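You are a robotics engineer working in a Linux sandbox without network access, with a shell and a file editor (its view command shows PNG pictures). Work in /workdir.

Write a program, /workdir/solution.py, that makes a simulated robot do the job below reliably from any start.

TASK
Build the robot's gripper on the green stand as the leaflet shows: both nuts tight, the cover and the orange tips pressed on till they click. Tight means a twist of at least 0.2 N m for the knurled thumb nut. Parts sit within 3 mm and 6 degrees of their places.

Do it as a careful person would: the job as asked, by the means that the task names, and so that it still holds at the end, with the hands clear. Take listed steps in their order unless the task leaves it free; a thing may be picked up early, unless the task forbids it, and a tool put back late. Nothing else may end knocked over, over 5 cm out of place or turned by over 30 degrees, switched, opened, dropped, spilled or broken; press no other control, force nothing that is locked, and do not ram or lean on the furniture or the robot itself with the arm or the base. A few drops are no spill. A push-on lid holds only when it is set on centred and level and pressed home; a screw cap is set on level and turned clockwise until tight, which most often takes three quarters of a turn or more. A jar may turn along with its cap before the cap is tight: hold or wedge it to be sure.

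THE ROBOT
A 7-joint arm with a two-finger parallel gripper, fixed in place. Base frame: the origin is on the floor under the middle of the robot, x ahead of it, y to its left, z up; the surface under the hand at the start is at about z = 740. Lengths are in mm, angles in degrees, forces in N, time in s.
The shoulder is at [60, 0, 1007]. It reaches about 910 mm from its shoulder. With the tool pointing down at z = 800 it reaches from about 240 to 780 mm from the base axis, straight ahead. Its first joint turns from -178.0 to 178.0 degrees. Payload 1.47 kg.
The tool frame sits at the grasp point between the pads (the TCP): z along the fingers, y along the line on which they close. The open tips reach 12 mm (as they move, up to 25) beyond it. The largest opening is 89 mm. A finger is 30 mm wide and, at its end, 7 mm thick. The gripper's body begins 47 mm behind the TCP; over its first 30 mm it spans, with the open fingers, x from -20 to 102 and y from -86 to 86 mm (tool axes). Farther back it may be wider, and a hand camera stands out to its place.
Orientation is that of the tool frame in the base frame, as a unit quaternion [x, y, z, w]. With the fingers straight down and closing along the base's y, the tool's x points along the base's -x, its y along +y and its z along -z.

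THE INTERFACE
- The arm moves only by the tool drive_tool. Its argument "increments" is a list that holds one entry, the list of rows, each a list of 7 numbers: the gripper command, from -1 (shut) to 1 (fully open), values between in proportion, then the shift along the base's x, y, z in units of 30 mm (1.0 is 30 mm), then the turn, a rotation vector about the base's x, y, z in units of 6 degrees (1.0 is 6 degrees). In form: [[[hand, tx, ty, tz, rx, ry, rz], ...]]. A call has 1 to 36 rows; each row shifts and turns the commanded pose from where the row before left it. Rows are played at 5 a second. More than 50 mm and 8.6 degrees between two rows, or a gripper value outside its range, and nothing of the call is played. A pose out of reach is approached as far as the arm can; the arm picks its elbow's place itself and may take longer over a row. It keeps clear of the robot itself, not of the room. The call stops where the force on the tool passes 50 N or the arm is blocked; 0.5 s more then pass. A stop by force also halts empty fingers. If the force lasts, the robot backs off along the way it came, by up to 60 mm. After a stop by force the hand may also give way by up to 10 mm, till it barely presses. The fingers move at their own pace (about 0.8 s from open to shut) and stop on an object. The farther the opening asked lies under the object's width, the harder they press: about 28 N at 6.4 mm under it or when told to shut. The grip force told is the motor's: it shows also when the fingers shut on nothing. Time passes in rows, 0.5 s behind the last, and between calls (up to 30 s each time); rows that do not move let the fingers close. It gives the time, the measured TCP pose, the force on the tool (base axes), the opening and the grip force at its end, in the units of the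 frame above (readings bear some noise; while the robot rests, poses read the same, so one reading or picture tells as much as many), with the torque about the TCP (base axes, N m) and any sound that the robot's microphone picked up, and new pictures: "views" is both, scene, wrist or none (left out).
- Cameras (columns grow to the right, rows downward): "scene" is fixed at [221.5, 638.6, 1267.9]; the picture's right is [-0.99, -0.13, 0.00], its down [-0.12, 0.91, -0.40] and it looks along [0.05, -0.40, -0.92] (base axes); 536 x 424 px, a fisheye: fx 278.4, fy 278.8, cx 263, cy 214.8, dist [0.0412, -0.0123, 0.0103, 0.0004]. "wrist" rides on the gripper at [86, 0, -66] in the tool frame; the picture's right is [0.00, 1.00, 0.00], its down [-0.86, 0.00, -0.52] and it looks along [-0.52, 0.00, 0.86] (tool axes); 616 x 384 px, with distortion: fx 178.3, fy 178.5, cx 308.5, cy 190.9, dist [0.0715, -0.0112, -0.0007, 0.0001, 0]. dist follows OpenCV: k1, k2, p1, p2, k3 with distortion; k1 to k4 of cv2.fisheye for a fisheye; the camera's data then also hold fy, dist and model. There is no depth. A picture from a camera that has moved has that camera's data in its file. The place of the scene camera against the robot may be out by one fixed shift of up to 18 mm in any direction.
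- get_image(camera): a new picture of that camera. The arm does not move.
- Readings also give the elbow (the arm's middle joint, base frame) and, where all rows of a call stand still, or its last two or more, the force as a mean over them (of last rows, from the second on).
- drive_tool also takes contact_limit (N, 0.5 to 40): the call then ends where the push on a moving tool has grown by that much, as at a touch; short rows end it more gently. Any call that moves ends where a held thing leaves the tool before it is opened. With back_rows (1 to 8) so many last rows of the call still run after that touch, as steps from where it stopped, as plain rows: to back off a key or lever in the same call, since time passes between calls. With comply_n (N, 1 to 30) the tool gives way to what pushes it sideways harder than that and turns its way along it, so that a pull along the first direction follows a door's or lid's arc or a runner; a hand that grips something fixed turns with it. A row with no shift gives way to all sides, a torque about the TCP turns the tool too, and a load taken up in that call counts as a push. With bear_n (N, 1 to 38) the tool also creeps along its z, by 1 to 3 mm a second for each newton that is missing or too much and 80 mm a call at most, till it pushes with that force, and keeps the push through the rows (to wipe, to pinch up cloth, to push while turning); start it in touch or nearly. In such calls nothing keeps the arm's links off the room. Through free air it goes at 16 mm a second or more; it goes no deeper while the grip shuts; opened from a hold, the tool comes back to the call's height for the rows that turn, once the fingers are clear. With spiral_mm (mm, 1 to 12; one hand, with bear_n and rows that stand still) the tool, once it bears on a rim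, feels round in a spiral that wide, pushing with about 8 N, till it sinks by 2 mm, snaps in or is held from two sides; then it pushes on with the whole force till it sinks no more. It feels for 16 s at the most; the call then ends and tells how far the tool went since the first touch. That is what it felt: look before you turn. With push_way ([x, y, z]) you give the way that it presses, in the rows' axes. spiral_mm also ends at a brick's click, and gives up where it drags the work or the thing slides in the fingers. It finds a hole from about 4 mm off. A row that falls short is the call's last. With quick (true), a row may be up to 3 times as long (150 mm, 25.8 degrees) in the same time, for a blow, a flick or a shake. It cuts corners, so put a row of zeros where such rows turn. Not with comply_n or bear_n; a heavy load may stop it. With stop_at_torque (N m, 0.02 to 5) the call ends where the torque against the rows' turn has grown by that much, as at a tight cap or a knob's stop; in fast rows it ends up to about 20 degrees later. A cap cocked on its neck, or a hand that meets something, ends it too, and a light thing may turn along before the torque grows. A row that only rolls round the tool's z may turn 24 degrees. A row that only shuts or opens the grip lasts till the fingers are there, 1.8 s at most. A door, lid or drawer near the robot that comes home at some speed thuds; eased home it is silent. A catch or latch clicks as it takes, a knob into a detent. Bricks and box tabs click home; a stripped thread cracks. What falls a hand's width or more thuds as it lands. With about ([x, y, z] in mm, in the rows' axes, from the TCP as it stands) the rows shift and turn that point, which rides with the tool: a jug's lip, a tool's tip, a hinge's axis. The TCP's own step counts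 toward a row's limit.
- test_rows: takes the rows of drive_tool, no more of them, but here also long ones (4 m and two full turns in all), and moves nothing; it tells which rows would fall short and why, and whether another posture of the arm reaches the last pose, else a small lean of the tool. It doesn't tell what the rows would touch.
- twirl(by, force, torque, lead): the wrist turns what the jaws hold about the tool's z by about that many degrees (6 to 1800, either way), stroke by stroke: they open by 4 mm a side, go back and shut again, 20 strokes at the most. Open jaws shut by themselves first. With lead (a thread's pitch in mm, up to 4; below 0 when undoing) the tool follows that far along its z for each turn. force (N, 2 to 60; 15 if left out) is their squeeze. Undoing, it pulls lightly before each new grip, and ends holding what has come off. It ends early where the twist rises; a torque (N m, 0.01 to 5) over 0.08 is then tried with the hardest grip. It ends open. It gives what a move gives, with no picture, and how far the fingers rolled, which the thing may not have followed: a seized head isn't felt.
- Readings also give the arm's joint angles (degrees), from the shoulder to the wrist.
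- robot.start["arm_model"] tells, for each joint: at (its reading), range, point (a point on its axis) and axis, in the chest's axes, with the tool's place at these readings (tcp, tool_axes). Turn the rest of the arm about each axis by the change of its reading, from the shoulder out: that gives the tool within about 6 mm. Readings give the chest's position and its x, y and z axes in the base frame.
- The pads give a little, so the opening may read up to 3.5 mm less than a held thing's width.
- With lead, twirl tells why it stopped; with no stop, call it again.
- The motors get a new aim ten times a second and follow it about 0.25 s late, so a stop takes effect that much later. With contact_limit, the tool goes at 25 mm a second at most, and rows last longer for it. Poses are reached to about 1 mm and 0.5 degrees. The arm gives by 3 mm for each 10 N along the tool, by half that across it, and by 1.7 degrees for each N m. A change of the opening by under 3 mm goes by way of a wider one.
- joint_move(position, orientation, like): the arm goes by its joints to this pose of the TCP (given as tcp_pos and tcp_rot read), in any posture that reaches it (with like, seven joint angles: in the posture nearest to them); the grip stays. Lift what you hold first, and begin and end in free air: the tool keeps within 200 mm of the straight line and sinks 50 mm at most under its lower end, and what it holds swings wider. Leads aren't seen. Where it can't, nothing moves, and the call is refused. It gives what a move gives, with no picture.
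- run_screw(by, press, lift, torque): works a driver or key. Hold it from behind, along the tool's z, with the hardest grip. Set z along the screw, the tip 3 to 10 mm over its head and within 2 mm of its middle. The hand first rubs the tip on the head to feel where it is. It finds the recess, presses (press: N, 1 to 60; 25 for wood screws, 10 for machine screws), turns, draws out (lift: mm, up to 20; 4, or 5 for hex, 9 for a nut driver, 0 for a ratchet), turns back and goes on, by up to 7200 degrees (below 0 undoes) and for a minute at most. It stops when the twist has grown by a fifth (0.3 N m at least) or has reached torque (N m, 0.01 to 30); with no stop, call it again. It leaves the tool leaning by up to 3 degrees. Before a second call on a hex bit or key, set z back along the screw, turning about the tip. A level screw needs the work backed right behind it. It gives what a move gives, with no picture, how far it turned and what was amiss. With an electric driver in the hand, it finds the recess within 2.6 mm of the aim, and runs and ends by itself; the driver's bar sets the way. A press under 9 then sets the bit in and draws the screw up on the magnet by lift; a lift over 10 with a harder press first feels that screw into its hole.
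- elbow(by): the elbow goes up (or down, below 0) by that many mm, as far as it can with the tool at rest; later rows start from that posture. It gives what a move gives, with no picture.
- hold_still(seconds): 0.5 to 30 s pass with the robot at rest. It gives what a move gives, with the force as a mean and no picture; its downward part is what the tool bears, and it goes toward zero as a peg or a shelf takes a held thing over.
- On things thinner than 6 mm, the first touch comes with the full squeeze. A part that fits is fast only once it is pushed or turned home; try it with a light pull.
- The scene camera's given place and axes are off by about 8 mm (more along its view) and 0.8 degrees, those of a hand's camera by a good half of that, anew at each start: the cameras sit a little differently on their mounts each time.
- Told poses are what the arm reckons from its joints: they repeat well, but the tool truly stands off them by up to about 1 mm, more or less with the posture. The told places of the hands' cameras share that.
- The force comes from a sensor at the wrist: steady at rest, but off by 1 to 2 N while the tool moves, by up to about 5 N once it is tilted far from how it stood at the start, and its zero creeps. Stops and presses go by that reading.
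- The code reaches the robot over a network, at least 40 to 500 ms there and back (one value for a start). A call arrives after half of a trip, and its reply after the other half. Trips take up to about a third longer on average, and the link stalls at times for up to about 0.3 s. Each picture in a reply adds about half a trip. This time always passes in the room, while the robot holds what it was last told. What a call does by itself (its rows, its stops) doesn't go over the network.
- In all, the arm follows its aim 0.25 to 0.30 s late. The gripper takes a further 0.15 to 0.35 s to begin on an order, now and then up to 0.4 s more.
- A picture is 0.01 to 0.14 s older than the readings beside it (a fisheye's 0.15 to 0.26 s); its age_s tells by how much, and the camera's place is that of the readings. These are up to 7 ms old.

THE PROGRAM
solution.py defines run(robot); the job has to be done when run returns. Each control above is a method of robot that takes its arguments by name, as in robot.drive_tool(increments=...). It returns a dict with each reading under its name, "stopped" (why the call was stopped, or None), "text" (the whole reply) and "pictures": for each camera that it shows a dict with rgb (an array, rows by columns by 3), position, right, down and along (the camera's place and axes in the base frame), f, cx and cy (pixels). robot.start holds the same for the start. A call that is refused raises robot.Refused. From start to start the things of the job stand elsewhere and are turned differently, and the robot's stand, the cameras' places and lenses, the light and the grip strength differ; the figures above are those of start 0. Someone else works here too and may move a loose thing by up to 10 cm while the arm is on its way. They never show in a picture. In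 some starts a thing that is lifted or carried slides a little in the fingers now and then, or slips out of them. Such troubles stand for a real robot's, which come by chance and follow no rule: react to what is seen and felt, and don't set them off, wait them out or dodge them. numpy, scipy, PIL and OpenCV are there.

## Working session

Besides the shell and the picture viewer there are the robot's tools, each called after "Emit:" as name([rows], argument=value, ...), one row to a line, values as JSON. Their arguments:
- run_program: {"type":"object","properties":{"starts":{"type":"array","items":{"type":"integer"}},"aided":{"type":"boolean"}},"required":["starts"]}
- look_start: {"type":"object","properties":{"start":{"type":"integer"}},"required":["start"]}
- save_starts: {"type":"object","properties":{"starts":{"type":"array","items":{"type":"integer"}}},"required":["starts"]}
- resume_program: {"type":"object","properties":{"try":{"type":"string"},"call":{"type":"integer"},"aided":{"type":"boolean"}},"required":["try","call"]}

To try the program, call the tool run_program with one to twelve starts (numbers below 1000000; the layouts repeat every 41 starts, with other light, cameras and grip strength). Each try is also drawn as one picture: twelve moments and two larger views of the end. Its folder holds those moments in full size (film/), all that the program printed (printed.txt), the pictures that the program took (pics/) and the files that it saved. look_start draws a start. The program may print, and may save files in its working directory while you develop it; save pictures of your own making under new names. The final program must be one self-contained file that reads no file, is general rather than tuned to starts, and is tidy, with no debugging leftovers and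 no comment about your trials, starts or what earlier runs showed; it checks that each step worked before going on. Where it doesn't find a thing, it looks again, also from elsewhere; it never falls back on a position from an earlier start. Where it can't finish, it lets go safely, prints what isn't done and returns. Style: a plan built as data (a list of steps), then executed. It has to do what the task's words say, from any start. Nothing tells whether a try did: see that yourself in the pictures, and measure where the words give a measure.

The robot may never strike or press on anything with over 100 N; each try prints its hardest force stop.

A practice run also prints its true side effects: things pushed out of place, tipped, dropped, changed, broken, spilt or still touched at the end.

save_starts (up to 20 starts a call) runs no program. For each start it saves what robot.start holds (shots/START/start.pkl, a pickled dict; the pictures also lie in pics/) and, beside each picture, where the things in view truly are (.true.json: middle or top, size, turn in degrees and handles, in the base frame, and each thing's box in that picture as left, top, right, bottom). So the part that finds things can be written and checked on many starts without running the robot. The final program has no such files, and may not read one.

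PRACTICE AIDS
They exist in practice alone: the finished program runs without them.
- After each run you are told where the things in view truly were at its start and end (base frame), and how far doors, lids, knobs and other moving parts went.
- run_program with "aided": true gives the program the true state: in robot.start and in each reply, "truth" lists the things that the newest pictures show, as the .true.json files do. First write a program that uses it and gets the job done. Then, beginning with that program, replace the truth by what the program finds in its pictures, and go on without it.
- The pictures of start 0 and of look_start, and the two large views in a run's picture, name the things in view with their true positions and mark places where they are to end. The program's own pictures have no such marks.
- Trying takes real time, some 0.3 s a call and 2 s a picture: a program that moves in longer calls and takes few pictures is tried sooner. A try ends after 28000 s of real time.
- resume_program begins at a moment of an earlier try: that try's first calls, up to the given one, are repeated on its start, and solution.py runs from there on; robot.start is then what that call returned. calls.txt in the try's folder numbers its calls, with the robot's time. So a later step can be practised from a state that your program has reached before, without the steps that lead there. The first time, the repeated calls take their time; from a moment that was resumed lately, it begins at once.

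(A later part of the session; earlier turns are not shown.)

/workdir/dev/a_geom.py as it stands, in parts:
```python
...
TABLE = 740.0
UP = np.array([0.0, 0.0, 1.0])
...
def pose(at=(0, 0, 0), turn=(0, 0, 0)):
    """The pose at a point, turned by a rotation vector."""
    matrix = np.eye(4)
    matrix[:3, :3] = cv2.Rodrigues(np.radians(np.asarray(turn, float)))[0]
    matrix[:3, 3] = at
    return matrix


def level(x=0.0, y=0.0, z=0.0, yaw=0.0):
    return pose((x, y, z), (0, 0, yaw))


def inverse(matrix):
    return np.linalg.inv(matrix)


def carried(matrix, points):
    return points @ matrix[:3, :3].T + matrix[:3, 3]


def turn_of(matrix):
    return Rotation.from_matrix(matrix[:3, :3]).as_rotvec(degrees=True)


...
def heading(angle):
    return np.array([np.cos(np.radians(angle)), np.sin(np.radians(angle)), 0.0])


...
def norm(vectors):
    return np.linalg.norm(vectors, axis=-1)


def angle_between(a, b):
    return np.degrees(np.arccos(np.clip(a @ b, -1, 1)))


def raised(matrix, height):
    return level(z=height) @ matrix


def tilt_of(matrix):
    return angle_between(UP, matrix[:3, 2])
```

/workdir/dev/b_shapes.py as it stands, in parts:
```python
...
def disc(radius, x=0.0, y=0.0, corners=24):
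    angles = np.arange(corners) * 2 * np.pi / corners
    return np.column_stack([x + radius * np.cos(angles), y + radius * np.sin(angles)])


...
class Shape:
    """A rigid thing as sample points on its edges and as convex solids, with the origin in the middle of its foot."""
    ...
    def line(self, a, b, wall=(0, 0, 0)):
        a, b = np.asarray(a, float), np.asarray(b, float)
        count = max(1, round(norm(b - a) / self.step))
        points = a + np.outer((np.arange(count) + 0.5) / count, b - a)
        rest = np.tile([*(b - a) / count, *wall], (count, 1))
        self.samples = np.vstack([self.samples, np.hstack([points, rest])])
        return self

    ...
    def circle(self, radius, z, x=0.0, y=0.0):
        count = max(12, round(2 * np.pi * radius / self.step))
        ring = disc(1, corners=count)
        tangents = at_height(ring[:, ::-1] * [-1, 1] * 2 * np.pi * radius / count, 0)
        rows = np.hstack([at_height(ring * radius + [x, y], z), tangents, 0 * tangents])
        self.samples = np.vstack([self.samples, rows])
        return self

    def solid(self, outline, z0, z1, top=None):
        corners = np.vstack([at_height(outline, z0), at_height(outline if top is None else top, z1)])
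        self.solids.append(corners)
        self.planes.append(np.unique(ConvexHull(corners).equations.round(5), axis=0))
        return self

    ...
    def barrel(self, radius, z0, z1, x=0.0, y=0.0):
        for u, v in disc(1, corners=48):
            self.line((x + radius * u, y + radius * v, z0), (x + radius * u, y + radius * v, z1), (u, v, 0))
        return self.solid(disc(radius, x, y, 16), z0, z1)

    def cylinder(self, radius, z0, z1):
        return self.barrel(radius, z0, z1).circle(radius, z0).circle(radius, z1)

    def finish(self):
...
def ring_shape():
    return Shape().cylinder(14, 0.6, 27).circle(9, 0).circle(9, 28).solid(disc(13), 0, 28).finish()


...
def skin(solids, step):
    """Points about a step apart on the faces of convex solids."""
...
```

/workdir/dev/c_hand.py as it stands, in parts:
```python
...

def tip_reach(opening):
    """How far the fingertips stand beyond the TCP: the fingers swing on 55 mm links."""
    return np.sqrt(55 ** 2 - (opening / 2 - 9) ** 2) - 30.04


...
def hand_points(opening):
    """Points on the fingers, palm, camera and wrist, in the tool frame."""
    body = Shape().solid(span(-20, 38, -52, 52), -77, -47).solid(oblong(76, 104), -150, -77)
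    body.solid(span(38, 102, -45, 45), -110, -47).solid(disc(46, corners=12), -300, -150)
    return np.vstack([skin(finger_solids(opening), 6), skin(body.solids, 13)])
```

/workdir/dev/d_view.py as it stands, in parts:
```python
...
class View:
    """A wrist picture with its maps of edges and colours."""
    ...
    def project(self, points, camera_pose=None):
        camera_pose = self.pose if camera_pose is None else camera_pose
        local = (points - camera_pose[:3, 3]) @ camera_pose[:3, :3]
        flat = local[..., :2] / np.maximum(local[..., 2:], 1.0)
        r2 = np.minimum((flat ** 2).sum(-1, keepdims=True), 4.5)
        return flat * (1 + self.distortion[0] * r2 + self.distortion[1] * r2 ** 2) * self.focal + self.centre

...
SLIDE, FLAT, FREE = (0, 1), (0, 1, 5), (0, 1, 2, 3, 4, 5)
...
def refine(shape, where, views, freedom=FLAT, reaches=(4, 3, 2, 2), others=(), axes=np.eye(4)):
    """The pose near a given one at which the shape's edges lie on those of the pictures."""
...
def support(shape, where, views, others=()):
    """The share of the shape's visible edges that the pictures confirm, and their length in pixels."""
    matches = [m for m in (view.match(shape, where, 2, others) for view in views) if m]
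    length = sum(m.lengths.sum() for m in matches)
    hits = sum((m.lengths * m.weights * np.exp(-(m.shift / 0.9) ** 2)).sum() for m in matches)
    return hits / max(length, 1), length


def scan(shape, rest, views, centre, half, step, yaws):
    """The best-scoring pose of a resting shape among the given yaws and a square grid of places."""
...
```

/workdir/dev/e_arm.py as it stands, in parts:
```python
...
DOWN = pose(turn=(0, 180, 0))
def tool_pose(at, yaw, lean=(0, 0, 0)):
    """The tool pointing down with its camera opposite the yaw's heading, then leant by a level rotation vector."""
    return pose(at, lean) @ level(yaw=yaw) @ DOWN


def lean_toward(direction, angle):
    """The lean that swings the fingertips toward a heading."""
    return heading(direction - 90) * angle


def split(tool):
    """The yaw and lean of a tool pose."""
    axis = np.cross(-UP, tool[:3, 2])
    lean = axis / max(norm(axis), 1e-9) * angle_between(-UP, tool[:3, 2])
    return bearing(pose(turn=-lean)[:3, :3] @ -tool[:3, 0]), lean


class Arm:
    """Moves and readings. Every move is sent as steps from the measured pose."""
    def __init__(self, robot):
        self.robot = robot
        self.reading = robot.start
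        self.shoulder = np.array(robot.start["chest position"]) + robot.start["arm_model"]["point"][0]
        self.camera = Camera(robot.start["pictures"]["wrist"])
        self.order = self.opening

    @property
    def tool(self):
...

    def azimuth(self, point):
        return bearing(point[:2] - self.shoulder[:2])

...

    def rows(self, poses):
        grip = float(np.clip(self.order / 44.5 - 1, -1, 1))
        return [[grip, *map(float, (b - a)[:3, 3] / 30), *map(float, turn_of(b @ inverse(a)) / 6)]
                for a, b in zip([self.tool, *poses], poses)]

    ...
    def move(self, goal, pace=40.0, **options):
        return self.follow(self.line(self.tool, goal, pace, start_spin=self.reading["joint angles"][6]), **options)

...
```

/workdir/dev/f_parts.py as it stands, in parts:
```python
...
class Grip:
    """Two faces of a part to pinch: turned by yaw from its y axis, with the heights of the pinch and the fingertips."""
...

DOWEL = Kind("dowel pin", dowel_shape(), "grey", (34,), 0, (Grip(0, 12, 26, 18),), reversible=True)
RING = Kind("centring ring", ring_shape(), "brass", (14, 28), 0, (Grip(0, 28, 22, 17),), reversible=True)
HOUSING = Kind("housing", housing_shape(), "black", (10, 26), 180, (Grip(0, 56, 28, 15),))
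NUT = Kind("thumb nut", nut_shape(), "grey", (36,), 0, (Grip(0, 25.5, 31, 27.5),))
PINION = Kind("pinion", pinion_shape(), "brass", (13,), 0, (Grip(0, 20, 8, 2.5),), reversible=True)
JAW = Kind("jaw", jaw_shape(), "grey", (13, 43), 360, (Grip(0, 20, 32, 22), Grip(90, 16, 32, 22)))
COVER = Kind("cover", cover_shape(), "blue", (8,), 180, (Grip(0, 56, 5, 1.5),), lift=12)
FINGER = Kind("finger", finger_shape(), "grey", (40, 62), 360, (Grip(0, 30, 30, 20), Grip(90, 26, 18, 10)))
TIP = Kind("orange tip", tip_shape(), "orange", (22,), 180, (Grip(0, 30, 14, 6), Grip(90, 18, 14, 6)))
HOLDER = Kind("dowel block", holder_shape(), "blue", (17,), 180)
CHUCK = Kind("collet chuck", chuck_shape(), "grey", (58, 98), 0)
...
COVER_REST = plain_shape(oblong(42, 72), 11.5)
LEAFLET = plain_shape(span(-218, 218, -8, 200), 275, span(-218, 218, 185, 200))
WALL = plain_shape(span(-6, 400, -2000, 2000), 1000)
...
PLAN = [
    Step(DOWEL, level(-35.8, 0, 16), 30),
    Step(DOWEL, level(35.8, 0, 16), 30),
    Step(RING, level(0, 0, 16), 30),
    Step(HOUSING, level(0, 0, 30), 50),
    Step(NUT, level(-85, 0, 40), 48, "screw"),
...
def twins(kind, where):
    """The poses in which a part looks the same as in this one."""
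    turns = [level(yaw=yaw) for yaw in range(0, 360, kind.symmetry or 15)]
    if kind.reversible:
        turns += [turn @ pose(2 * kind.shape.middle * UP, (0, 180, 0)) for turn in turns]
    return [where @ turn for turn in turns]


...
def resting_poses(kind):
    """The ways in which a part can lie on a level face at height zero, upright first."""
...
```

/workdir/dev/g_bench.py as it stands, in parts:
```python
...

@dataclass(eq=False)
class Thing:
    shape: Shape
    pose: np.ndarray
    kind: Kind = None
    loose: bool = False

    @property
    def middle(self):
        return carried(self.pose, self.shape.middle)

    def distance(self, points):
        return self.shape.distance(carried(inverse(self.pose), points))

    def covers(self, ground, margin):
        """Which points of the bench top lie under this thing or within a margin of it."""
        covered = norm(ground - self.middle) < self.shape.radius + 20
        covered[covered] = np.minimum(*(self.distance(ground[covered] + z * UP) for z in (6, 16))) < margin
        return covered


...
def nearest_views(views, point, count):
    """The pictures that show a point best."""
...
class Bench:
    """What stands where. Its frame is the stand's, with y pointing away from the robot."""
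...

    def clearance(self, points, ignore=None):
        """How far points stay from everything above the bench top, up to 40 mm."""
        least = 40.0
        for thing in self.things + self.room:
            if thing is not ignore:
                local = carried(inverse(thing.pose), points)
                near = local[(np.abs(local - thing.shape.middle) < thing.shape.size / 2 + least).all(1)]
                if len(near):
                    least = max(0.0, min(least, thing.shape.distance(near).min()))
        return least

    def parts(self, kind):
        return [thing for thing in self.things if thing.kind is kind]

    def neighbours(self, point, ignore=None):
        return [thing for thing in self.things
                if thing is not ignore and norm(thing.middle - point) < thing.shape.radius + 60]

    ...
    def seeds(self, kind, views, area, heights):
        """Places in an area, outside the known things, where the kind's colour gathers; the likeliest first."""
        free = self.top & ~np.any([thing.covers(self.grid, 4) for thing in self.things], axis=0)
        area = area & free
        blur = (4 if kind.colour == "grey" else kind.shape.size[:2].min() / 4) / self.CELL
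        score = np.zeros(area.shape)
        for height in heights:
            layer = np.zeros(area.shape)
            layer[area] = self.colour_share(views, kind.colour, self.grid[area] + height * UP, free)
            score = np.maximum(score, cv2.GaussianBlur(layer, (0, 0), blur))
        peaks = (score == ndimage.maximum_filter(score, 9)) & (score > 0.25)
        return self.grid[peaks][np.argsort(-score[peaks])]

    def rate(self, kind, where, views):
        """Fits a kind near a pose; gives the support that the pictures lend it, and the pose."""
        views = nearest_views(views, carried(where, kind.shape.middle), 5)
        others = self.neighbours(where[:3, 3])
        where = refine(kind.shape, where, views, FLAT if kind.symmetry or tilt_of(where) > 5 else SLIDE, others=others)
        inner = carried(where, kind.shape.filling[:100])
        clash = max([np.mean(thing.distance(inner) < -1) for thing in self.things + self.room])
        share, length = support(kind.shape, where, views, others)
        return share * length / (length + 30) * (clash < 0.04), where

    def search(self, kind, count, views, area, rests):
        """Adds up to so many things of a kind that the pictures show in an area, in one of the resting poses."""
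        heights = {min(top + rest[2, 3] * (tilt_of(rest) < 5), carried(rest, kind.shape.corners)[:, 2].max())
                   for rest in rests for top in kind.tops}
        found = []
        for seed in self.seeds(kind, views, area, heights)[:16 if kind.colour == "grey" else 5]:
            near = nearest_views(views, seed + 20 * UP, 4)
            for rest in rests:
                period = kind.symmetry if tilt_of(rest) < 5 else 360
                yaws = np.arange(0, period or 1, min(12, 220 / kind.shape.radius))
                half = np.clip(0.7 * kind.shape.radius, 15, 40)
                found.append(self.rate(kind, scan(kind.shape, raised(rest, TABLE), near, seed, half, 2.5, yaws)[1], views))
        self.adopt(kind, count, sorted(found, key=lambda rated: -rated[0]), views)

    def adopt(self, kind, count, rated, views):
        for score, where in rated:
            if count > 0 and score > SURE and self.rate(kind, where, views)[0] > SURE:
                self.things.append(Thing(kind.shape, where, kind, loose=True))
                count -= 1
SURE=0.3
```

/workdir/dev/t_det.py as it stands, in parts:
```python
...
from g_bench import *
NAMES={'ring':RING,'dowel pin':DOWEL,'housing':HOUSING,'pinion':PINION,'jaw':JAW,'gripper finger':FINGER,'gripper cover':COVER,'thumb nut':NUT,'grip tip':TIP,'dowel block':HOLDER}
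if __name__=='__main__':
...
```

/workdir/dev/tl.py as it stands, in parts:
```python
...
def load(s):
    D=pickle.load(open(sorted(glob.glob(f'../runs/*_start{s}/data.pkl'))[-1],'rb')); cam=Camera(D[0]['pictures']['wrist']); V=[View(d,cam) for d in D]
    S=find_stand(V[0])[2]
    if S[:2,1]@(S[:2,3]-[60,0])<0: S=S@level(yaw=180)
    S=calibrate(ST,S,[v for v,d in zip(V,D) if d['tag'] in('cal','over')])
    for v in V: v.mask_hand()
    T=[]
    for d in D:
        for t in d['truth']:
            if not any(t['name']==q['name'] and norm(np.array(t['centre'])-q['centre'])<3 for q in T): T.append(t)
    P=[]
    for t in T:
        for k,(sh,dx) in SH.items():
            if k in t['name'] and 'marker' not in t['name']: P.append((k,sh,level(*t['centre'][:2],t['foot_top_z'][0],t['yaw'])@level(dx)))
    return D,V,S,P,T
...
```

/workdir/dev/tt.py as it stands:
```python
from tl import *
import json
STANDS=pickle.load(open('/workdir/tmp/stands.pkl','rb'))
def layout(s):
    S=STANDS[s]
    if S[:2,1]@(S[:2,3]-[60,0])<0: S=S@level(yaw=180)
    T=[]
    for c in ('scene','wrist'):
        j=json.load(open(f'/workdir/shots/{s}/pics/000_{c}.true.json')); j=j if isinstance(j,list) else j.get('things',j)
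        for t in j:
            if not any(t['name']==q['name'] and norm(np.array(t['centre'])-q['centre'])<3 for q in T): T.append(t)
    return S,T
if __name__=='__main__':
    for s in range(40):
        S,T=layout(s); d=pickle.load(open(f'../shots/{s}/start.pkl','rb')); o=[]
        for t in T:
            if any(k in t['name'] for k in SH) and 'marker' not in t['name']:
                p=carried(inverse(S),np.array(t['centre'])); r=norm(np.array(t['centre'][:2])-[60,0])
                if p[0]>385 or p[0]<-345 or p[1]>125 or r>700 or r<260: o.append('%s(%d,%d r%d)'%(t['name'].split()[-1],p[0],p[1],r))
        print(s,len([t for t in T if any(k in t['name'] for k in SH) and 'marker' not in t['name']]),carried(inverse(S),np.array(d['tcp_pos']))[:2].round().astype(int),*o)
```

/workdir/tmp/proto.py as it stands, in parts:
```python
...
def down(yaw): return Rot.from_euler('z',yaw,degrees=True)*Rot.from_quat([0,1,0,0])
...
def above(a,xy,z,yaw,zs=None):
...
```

```bash
cd /workdir/dev; python - <<'E'
s=open('b_shapes.py').read()
s=s.replace("Shape().cylinder(14, 0.6, 27).circle(9, 0).circle(9, 28).solid(disc(13), 0, 28).finish()","Shape().barrel(14, 0, 28).circle(14, 0.6).circle(14, 27).circle(9, 0).circle(9, 28).finish()")
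open('b_shapes.py','w').write(s)
s=open('f_parts.py').read()
s=s.replace("(Grip(0, 25.5, 31, 27.5),))","(Grip(0, 25.5, 32, 27.5), Grip(0, 25.5, 24, 18)))")
s=s.replace("(Grip(0, 56, 5, 1.5),), lift=12)","(Grip(0, 56, 5, 1.5),), reversible=True, lift=12)")
open('f_parts.py','w').write(s)

s=open('g_bench.py').read()
a=s.index('        peaks = (score ==')
s=s[:a]+'''        peaks = (score == ndimage.maximum_filter(score, 9)) & (score > 0.25)
        prominence = score - 0.6 * cv2.GaussianBlur(score, (0, 0), 5 * blur)
        return list(self.grid[peaks][np.argsort(-prominence[peaks])][:16 if kind.colour == "grey" else 5])

    def rate(self, kind, where, views, freedom=None, ignore=None, reaches=(4, 3, 2, 2)):
        """Fits a kind near a pose; gives the support that the pictures lend it, and the pose."""
        views = nearest_views(views, carried(where, kind.shape.middle), 5)
        others = self.neighbours(where[:3, 3], ignore)
        freedom = freedom or (FLAT if kind.symmetry or 5 < tilt_of(where) < 175 else SLIDE)
        where = refine(kind.shape, where, views, freedom, reaches, others)
        inner = carried(where, kind.shape.filling[:100])
        clash = max(np.mean(thing.distance(inner) < -1.5) for thing in others + self.room)
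        share, length = support(kind.shape, where, views, others)
        return share * length / (length + 30) * (clash < 0.04 and inner[:, 2].min() > TABLE - 2), where

    def candidates(self, kind, views, seeds, rests):
        """The rated poses of a kind about some places, in each of some resting poses; the best first."""
        rated = []
        for seed, rest in product(seeds, rests):
            near = nearest_views(views, seed + 20 * UP, 4)
            period = kind.symmetry if abs(rest[2, 2]) > 0.99 else 360
            yaws = np.arange(0, period or 1, min(12, 220 / kind.shape.radius))
            half = np.clip(0.7 * kind.shape.radius, 15, 40)
            rated.append(self.rate(kind, scan(kind.shape, raised(rest, seed[2]), near, seed, half, 2.5, yaws)[1], views))
        return sorted(rated, key=lambda pair: -pair[0])

    def adopt(self, kind, count, rated, views):
        """Enters the well supported candidates that do not overlap, up to a count; gives the new things."""
        found = []
        for score, where in rated:
            if len(found) < count and score > SURE and self.rate(kind, where, views, reaches=())[0] > SURE:
                found.append(Thing(kind.shape, where, kind, loose=True))
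                self.things.append(found[-1])
        return found

    def search(self, kind, count, views, area, rests):
        """Finds up to so many things of a kind on an area of the bench top."""
        heights = {top + rest[2, 3] if rest[2, 2] > 0.99 else round(carried(rest, kind.shape.middle)[2])
                   for rest in rests for top in kind.tops}
        return self.adopt(kind, count, self.candidates(kind, views, self.seeds(kind, views, area, heights), rests), views)

    def free_spots(self, part, shoulder):
        """Bare places within easy reach that leave room around a part; the best first."""
        taken = np.any([thing.covers(self.grid, 0) for thing in self.things if thing is not part], axis=0)
        room = ndimage.distance_transform_edt(self.top & (self.bare | part.covers(self.grid, 9)) & ~taken) * self.CELL
        merit = (np.minimum(room - part.shape.radius, 55) - 0.03 * norm(self.grid - part.middle)
                 - 0.5 * (np.abs(norm((self.grid - shoulder)[..., :2]) - 500) - 130).clip(0))
        peaks = merit == ndimage.maximum_filter(merit, 15)
        return self.grid[peaks][np.argsort(-merit[peaks])][:3]
'''
s=s.replace('''@dataclass(eq=False)
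class Thing:''','''SURE = 0.3      # the share of a thing's edges that pictures must confirm


@dataclass(eq=False)
class Thing:''')
open('g_bench.py','w').write(s)

s=open('e_arm.py').read()
s=s.replace('''        self.order = self.opening
''','''        self.order = self.opening
        self.clicks = 0
''')
a=s.index('    def rows(self')
s=s[:a]+'''    def strain(self, tool):
        """How awkward a tool pose is for the arm; infinite beyond its reach."""
        axis, outward = tool[:3, 2], heading(self.azimuth(tool[:3, 3]))
        offset = outward - axis * (axis @ outward)
        stretch = norm(tool[:3, 3] - 247 * axis - 76 * offset / max(norm(offset), 1e-9) - self.shoulder)
        lean, spin = angle_between(-UP, axis), abs(self.spin(tool))
        if not 168 < stretch < 632 or lean > 68 or spin > 150:
            return np.inf
        return 0.05 * lean + 0.004 * spin + 0.05 * max(spin - 105, 0) + 0.05 * max(stretch - 610, 0)

    def rows(self, poses):
        grip = float(np.clip(self.order / 44.5 - 1, -1, 1))
        return [[grip, *map(float, (b - a)[:3, 3] / 30), *map(float, turn_of(b @ inverse(a)) / 6)]
                for a, b in zip([self.tool, *poses], poses)]

    def take(self, reading):
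        """Takes in a reply; false if the move was stopped."""
        self.reading = reading
        self.clicks += any(sound in str(reading.get("heard")) for sound in ("snap", "click"))
        return not reading["stopped"]

    def follow(self, poses, **options):
        rows = self.rows(poses)
        return all(self.take(self.robot.drive_tool(increments=[rows[first:first + 36]], **options))
                   for first in range(0, len(rows), 36))

    def move(self, goal, pace=40.0, **options):
        return self.follow(self.line(self.tool, goal, pace, start_spin=self.reading["joint angles"][6]), **options)

    def rise(self, height, pace=12.0):
        return self.move(raised(self.tool, height), pace)

    def sink(self, depth, limit, pace=2.5):
        """Goes straight down; false if it met a push of the limit on the way."""
        return self.move(raised(self.tool, -depth), pace, contact_limit=limit)

    def align(self, goal, point):
        """Takes a pose, and corrects until a point given in the tool frame is exactly where that pose puts it."""
        for attempt in range(6):
            aim = goal.copy()
            askew = norm(turn_of(goal @ inverse(self.tool))) > 0.5
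            if not askew:
                aim[:3, :3] = self.tool[:3, :3]
            aim[:3, 3] += carried(goal, point) - carried(aim, point)
            error = (aim - self.tool)[:3, 3]
            if norm(error[:2]) < 0.35 and abs(error[2]) < 0.7 and (not askew or attempt > 2):
                break
            if not self.move(aim, 10):
                return False
        return norm(carried(goal, point) - carried(self.tool, point)) < 2

    def stay(self, rows, **options):
        return self.follow([self.tool] * rows, **options)

    def grip(self, opening):
        self.order = opening
        self.stay(1)

    def look(self):
        self.stay(2, views="wrist")
        return View(self.reading, self.camera)

    def raise_elbow(self):
        try:
            self.take(self.robot.elbow(by=300))
        except self.robot.Refused:
            pass
'''
s=s.replace('''    def azimuth(self, point):''','''    @property
    def push(self):
        return self.reading["wrist_force"][2]

    def azimuth(self, point):''')
open('e_arm.py','w').write(s)
E
cat > h_grasp.py <<'E'
from g_bench import *
# ---------------------------------------------------------------- choosing grasps and routes

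@dataclass(eq=False)
class Hold:
    """The tool's pose in the frame of a part that it pinches."""
    tool: np.ndarray
    width: float
    tilt: float
    cost: float


@dataclass
class Stance:
    """A part's pose, and how far the hand opens around it there."""
    cost: float = np.inf
    where: np.ndarray = None
    opening: int = 0


@dataclass
class Grasp:
    hold: Hold
    pick: Stance
    put: Stance
    direct: bool            # the part goes straight to its place, not to a spot where it is gripped anew


@lru_cache(maxsize=None)
def holds(kind):
    """All ways to hold a kind; the first is from straight above."""
    found = []
    tilts = [0] + [sign * tilt for tilt in (10, 18, 26, 36, 48, 64, 116, 154) for sign in (1, -1)]
    sides = (0, 180) if kind.symmetry == 360 else (0,)
    for (rank, grip), side, tilt, shift in product(enumerate(kind.grips), sides, tilts, (0, -5, 5, -10, 10)):
        depth = grip.pinch - grip.tips
        tool = level(z=grip.pinch, yaw=grip.yaw + side) @ pose(turn=(0, tilt, 0)) @ DOWN
        tool = tool @ level(shift, 0, (min(depth, 7) if tilt else depth) - tip_reach(grip.width))
        found.append(Hold(tool, grip.width, abs(tilt), 1.5 * rank + bool(tilt) + 0.04 * shift ** 2))
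    return sorted(found, key=lambda hold: hold.cost + 0.05 * hold.tilt)


@lru_cache(maxsize=None)
def part_points(kind):
    return skin(kind.shape.solids, 8)


class Planner:
    """Finds poses and paths in which the hand is within reach and clear of what stands on the bench."""

    def __init__(self, arm, bench):
        self.arm, self.bench = arm, bench

    def crowding(self, points, ignore=None):
        """Zero for points with ample room at their sides, infinite for points that touch something."""
        if points[:, 2].min() < TABLE + 1 or self.bench.clearance(points, ignore, 2) < 1:
            return np.inf
        return 0.2 * (7 - self.bench.clearance(points + 6 * UP, ignore, 7)) ** 2

    def stance(self, part, hold, poses, slacks, bound=np.inf):
        """The best of a part's poses for a hold, if it costs less than a bound."""
        best = Stance(bound)
        strains = [self.arm.strain(where @ hold.tool) for where in poses]
        for index, (slack, extra) in product(np.argsort(strains), slacks):
            where, opening, cost = poses[index], round(hold.width + slack), strains[index] + extra
            if cost < best.cost:
                hand = np.vstack([hand_points(opening), hand_points(round(hold.width))])
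                cost += self.crowding(carried(where @ hold.tool, hand), part)
                if cost < best.cost:
                    best = Stance(cost, where, opening)
        return best if best.opening else Stance()

    def parking(self, part):
        """Poses at free spots in which a part may be put down: upright, or on its side if it is upside down."""
        kind, rests = part.kind, resting_poses(part.kind)
        inverted = min(tilt_of(twin) for twin in twins(kind, part.pose)) > 120
        rests = [rest for rest in rests if 80 < tilt_of(rest) < 100] if inverted else rests[:1]
        poses = [level(*spot, yaw) @ rest for spot in self.bench.free_spots(part, self.arm.shoulder)
                 for rest in rests for yaw in range(0, 360, 30)]
        poses = [where for where in poses if self.bench.clearance(carried(where, part_points(kind)), part, 12) > 10]
        return [twin for where in poses for twin in (twins(kind, where)[::6] if inverted else [where])]

    def grasp(self, part, step, place):
        """The best way to take a part to its place, or else to a spot where it can be gripped better."""
        kind, best, least = part.kind, None, np.inf
        picks, places, spots = twins(kind, part.pose), twins(kind, place), None
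        wide, narrow = [(14, 0), (8, 1.5)], [(10, 0), (6, 1)]
        detour = 7 + min(self.stance(part, holds(kind)[0], places, narrow).cost, 20)
        for hold in holds(kind):
            if hold.cost >= least or kind.shape.distance(carried(hold.tool, hand_points(round(hold.width + 8)))).min() < 1:
                continue
            pick = self.stance(part, hold, picks, wide, least - hold.cost)
            cost = hold.cost + pick.cost
            if hold.cost == 0 or (step.fixing != "screw" and hold.tilt < 40):
                put = self.stance(part, hold, places, narrow, least - cost) if cost < least else Stance()
                if cost + put.cost < least:
                    best, least = Grasp(hold, pick, put, True), cost + put.cost
            if cost + detour < least:
                spots = self.parking(part) if spots is None else spots
                put = self.stance(part, hold, spots, wide, least - cost - detour)
                if cost + detour + put.cost < least:
                    best, least = Grasp(hold, pick, put, False), cost + detour + put.cost
        return best

    def headroom(self, tool, points, floor):
        """How far a pose has to rise for its points to clear everything; infinite if that does not help."""
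        points = carried(tool, points)
        for lift in max(0, TABLE + floor - points[:, 2].min()) + np.arange(0, 200, 10):
            if self.bench.clearance(points + lift * UP, limit=12) > 10:
                return lift
        return np.inf

    def route(self, goal, points, floor):
        """Poses to a goal that keep some points of the tool frame above a floor and clear of all things, or None."""
        start, spin = self.arm.tool, self.arm.reading["joint angles"][6]
        hub = carried(self.bench.frame, np.array([0, -90, 0])) * [1, 1, 0] + (start[2, 3] + goal[2, 3]) / 2 * UP
        turned = [tool_pose(hub, self.arm.azimuth(hub) - 180 - self.arm.spin(end)) for end in (start, goal)]
        for corners in ([goal], [*turned, goal], [tool_pose(hub, split(start)[0]), tool_pose(hub, split(goal)[0]), goal]):
            poses = [start]
            for corner in corners:
                poses += self.arm.line(poses[-1], corner, 25, start_spin=spin if len(poses) == 1 else None)
            lifts = [0] + [self.headroom(tool, points, floor) for tool in poses[1:-1]] + [0]
            heights = ndimage.maximum_filter1d([tool[2, 3] + lift for tool, lift in zip(poses, lifts)], 3)
            if np.isfinite(heights).all():
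                steps = np.arange(len(poses))
                heights = (heights - 15 * np.abs(steps[:, None] - steps)).max(1)
                poses = [raised(tool, height - tool[2, 3]) for tool, height in zip(poses, heights)]
                return self.arm.line(start, poses[0], 14, start_spin=spin) + poses[1:] + self.arm.line(poses[-1], goal, 14)
        return None

    def viewpoint(self, eye):
        """A tool pose that puts the camera near a point and makes it look down, or None."""
        outward = self.arm.azimuth(eye)
        tool = tool_pose((0, 0, 0), outward - 180, lean_toward(outward, np.clip((self.arm.distance(eye) - 400) / 6, 0, 31)))
        tool[:3, 3] = eye - carried(tool, WRIST_CAMERA)
        tool[:3, 3] += heading(outward) * max(0, 280 - self.arm.distance(tool[:3, 3]))
        inward = self.bench.frame[:3, 3] * [1, 1, 0] - heading(outward) * 150 - tool[:3, 3] * [1, 1, 0]
        for share in np.arange(0, 0.6, 0.1):
            trial = level(*inward * share) @ tool
            if np.isfinite(self.arm.strain(trial)) and self.bench.clearance(carried(trial, hand_points(8))) > 25:
                return trial
        return None
E
python - <<'E'
s=open('/workdir/dev/g_bench.py').read()
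s=s.replace('''    def clearance(self, points, ignore=None):
        """How far points stay from everything above the bench top, up to 40 mm."""
        least = 40.0
        for thing in self.things + self.room:
            if thing is not ignore:
''','''    def clearance(self, points, ignore=None, limit=30.0):
        """How far points stay from everything above the bench top, up to a limit."""
        least, low, high = limit, points.min(0), points.max(0)
        for thing in self.things + self.room:
            if thing is not ignore and norm(thing.middle - thing.middle.clip(low, high)) < thing.shape.radius + least:
''')
open('/workdir/dev/g_bench.py','w').write(s)
s=open('/workdir/dev/c_hand.py').read()
s=s.replace('''def tip_reach''','''WRIST_CAMERA = np.array([86.0, 0.0, -66.0])


def tip_reach''',1)
open('/workdir/dev/c_hand.py','w').write(s)
E
cat > t_plan.py <<'E'
from tt import *
from h_grasp import *
NAMES={'centring ring':RING,'dowel pin':DOWEL,'housing':HOUSING,'pinion':PINION,'jaw':JAW,'gripper finger':FINGER,'gripper cover':COVER,'thumb nut':NUT,'grip tip':TIP,'dowel block':HOLDER}
def world(s):
    S,T=layout(s); d=pickle.load(open(f'../shots/{s}/start.pkl','rb'))
    class R: start=d
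    arm=Arm(R); b=Bench(S); lf=level(-28,72,0,10) if s==27 else level(0,146)
    for t in T:
        if 'leaflet' in t['name']: lf=inverse(S)@level(*t['centre'][:2],740,t['yaw'])@level(0,-96.5)
        for k,kind in NAMES.items():
            if k in t['name']:
                b.things.append(Thing(kind.shape,level(*t['centre'][:2],t['foot_top_z'][0],t['yaw'])@level(-19*(kind is JAW)),kind,True))
                if kind is COVER: b.things.append(Thing(COVER_REST,raised(b.things[-1].pose,-12)))
    for p in ((450,-30),(500,70),(550,-30)): b.things.append(Thing(CHUCK.shape,S@level(*p),CHUCK))
    b.room=[Thing(sh,S@p) for sh,p in ((LEAFLET,lf),(WALL,level(-424,0,0,180)),(WALL,level(650)),(WALL,level(0,352,0,90)))]
    b.top=(b.local[...,1]>-236)&~np.any([t.covers(b.grid,0) for t in b.room],0)
    return arm,b,Planner(arm,b)
def put(arm,tool):
    arm.reading=dict(arm.reading,tcp_pos=tool[:3,3],tcp_rot=Rotation.from_matrix(tool[:3,:3]).as_quat()); arm.reading['joint angles']=[0]*6+[arm.spin(tool)]
if __name__=='__main__':
  for s in map(int,sys.argv[1:]):
    arm,b,pl=world(s); t0=time.time(); o=[]; p=carried(b.frame,np.array([0,-60,200.])); put(arm,tool_pose(p,arm.azimuth(p)-180))
    for st in PLAN:
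        place=b.frame@st.place; ps=[p for p in b.parts(st.kind) if p.loose]
        if not ps: b.things.append(Thing(st.kind.shape,place,st.kind)); continue
        p=ps[0]
        for i in range(3):
            g=pl.grasp(p,st,place)
            if g is None: o.append('%s NONE'%st.kind.name); break
            tp=g.pick.where@g.hold.tool; tq=g.put.where@g.hold.tool; H=hand_points(g.pick.opening)
            r1=pl.route(raised(tp,TABLE+72-carried(tp,H)[:,2].min()),H,72); put(arm,tp); b.things.remove(p)
            goal=raised(tq,st.entry-st.place[2,3]+5 if g.direct else 8)
            r2=pl.route(goal,np.vstack([hand_points(round(g.hold.width)),carried(inverse(g.hold.tool),part_points(st.kind))]),25); put(arm,raised(goal,40)); b.things.append(p)
            bad=[r is None or sum(np.isinf(arm.strain(q)) for q in r) for r in (r1,r2)]
            if g.hold.cost or not g.direct or g.pick.cost>3 or g.put.cost>3 or any(bad): o.append('%s%s t%d h%.1f p%.1f q%.1f%s'%(st.kind.name.split()[-1],'' if g.direct else ' PARK',g.hold.tilt,g.hold.cost,g.pick.cost,g.put.cost,' ROUTE%s'%bad if any(bad) else ''))
            p.pose=g.put.where
            if g.direct: break
        p.pose=place; p.loose=False
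    print(s,'%.0fs'%(time.time()-t0),' | '.join(o),flush=True)
E
export OMP_NUM_THREADS=1 OPENBLAS_NUM_THREADS=1
(timeout 500 python t_plan.py 0 1 2 3 4 5 6 7 8 9 > /tmp/o1 2>&1 & timeout 500 python t_plan.py 29 27 19 17 18 22 32 34 39 31 > /tmp/o2 2>&1; wait; cat /tmp/o1 /tmp/o2)
```

```text
0 3s jaw t10 h1.0 p0.9 q0.9 | tip t0 h1.5 p0.1 q3.4 | tip t0 h0.0 p0.1 q3.7
1 6s nut PARK t18 h1.0 p1.1 q0.9 | pinion t0 h1.0 p0.3 q5.4 | tip t10 h1.0 p0.6 q4.4 | tip t0 h4.0 p2.4 q3.7
2 7s ring t18 h5.0 p1.0 q1.2 | housing t36 h1.0 p1.8 q2.1 ROUTE[np.int64(0), True] | tip t0 h0.0 p0.1 q3.7 | tip t0 h0.0 p0.4 q3.7
3 5s nut PARK t64 h2.0 p6.2 q3.2 | finger NONE | tip t0 h0.0 p0.3 q3.7 | tip t0 h0.0 p1.5 q3.7
4 4s pin t10 h1.0 p1.5 q0.5 ROUTE[np.int64(2), np.int64(0)] | pin t10 h1.0 p1.5 q0.5 ROUTE[np.int64(2), np.int64(0)] | nut PARK t26 h1.0 p1.3 q1.3 | tip t0 h0.0 p0.1 q3.7 | tip t10 h2.5 p0.6 q5.0
5 4s nut PARK t10 h1.0 p0.6 q0.5 | tip t0 h1.5 p0.1 q3.4 | tip t0 h0.0 p0.3 q3.7
6 6s nut PARK t26 h1.0 p1.6 q1.3 | nut PARK t48 h1.0 p4.1 q2.4 | pinion t0 h1.0 p1.4 q5.4 | tip t0 h1.5 p0.2 q3.4 | tip t0 h0.0 p0.0 q3.7
7 4s pinion t0 h1.0 p1.0 q5.4 | tip t0 h0.0 p0.2 q3.7 | tip t0 h1.5 p0.3 q3.4
8 4s nut PARK t18 h1.0 p0.9 q0.9 | tip t0 h4.0 p0.9 q3.7 | tip t0 h0.0 p0.1 q3.7
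9 5s ring t10 h2.0 p1.4 q0.8 | nut PARK t64 h1.0 p4.3 q3.2 | nut t0 h0.0 p0.0 q0.3 ROUTE[np.int64(4), np.int64(0)] | tip t0 h0.0 p1.0 q3.7 | tip t0 h1.5 p0.0 q3.4
29 4s housing NONE | finger t0 h1.0 p0.2 q0.3 | tip t0 h0.0 p0.3 q3.7 | tip t0 h0.0 p0.0 q3.7
27 5s pin t10 h1.0 p1.0 q0.5 | pin t10 h1.0 p0.5 q0.5 | nut PARK t10 h1.0 p0.6 q0.5 | finger t26 h1.0 p1.4 q1.6 | finger t10 h3.5 p0.5 q4.2 | tip t0 h0.0 p0.1 q3.7 | tip t0 h1.5 p0.3 q3.4
19 4s pinion PARK t10 h5.0 p0.5 q0.5 | tip t0 h0.0 p0.2 q3.7 | tip t0 h0.0 p1.8 q3.7
17 9s thumb nut NONE | tip t0 h1.5 p0.4 q3.4 | tip t0 h0.0 p0.0 q3.7
18 5s nut PARK t10 h1.0 p1.0 q0.5 | pinion PARK t18 h5.0 p0.9 q0.9 | jaw t0 h1.5 p0.3 q0.1 | finger t18 h5.0 p2.4 q1.2 ROUTE[np.int64(1), np.int64(3)] | tip t0 h0.0 p0.1 q3.6 | tip t0 h1.5 p0.2 q3.4
22 9s nut PARK t26 h1.0 p2.0 q1.3 | nut PARK t10 h1.0 p2.6 q0.5 | tip t0 h1.5 p0.3 q3.4 | tip t0 h0.0 p0.6 q3.7
32 6s centring ring NONE | nut PARK t36 h1.0 p2.9 q1.8 | pinion t0 h0.0 p4.3 q0.3 | tip t0 h0.0 p0.1 q3.7 | tip t0 h1.0 p3.3 q3.7
34 5s ring t10 h2.0 p2.9 q0.8 ROUTE[np.int64(2), np.int64(0)] | jaw t10 h1.0 p0.7 q0.9 | finger t10 h1.0 p0.6 q0.9 | tip t0 h0.0 p0.3 q3.7 | tip t0 h1.0 p2.6 q3.7
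39 3s tip t0 h1.5 p2.6 q3.4 | tip t0 h0.0 p0.3 q3.7
31 5s nut PARK t18 h1.0 p0.9 q0.9 | jaw t10 h1.0 p0.5 q0.8 | finger t18 h1.0 p1.1 q1.3 | tip t0 h4.0 p3.1 q3.7 ROUTE[np.int64(0), np.int64(4)] | tip t0 h0.0 p0.3 q3.7
```

```bash
cd /workdir/dev; cat > /tmp/x.py <<'E'
import sys; sys.path.insert(0,'/workdir/dev')
from tl import *
ims=[]
for s in (23,34):
    D,V,S,P,T=load(s); row=[]
    for i in (7,8,9):
        v=V[i]; row.append((255*(v.rgb[:,:,::-1]/255.)**0.6).astype(np.uint8))
    ims.append(np.hstack(row))
row=[]
for s in (17,3,32):
    d=pickle.load(open(f'../shots/{s}/start.pkl','rb')); row.append(cv2.resize((255*(d['pictures']['scene']['rgb'][:,:,::-1]/255.)**0.6).astype(np.uint8),(616,487)))
ims.append(np.hstack(row))
cv2.imwrite('../tmp/a.png',np.vstack(ims))
E
python /tmp/x.py
```

```text
(no output)
```

View /workdir/tmp/a.png

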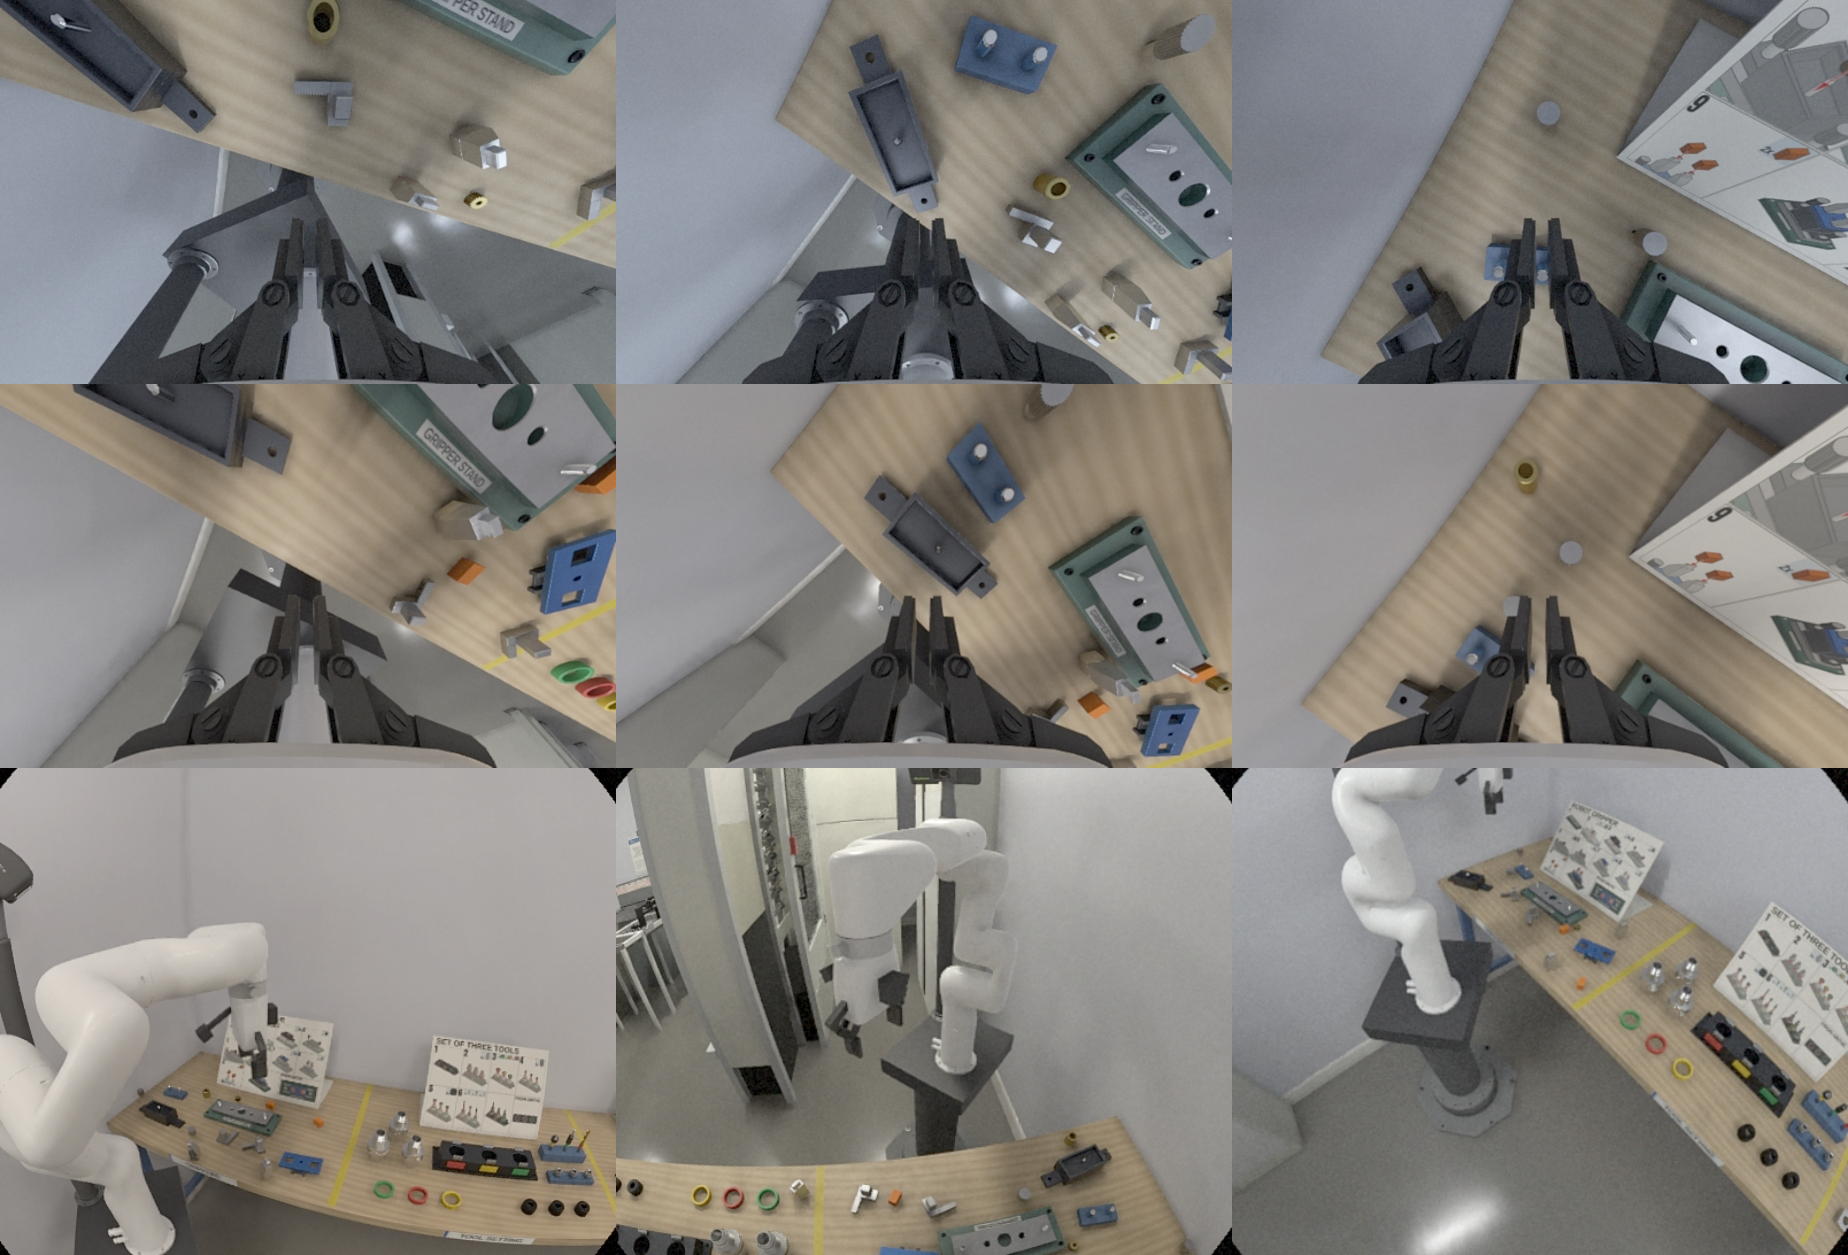

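```bash
cd /workdir/dev; cat > /tmp/x.py <<'E'
import sys; sys.path.insert(0,'/workdir/dev')
from tl import *
ims=[]
for s,idx in ((23,(7,8)),(34,(7,8)),(1,(7,8))):
    D,V,S,P,T=load(s)
    for i in idx:
        G=carried(S,np.stack(np.meshgrid(np.arange(-900,-200,2.5),np.arange(-200,-1600,-2.5),[-740.]),-1)[:,:,0]); v=V[i]
        im=cv2.remap((255*(v.rgb[:,:,::-1]/255.)**0.6).astype(np.uint8),v.project(G).astype(np.float32),None,cv2.INTER_LINEAR)
        for x in (-425,-525,-625): cv2.line(im,(int((x+900)/2.5),0),(int((x+900)/2.5),560),(0,0,255))
        ims.append(im)
cv2.imwrite('../tmp/a.png',np.hstack(ims))
E
python /tmp/x.py
```

```text
(no output)
```

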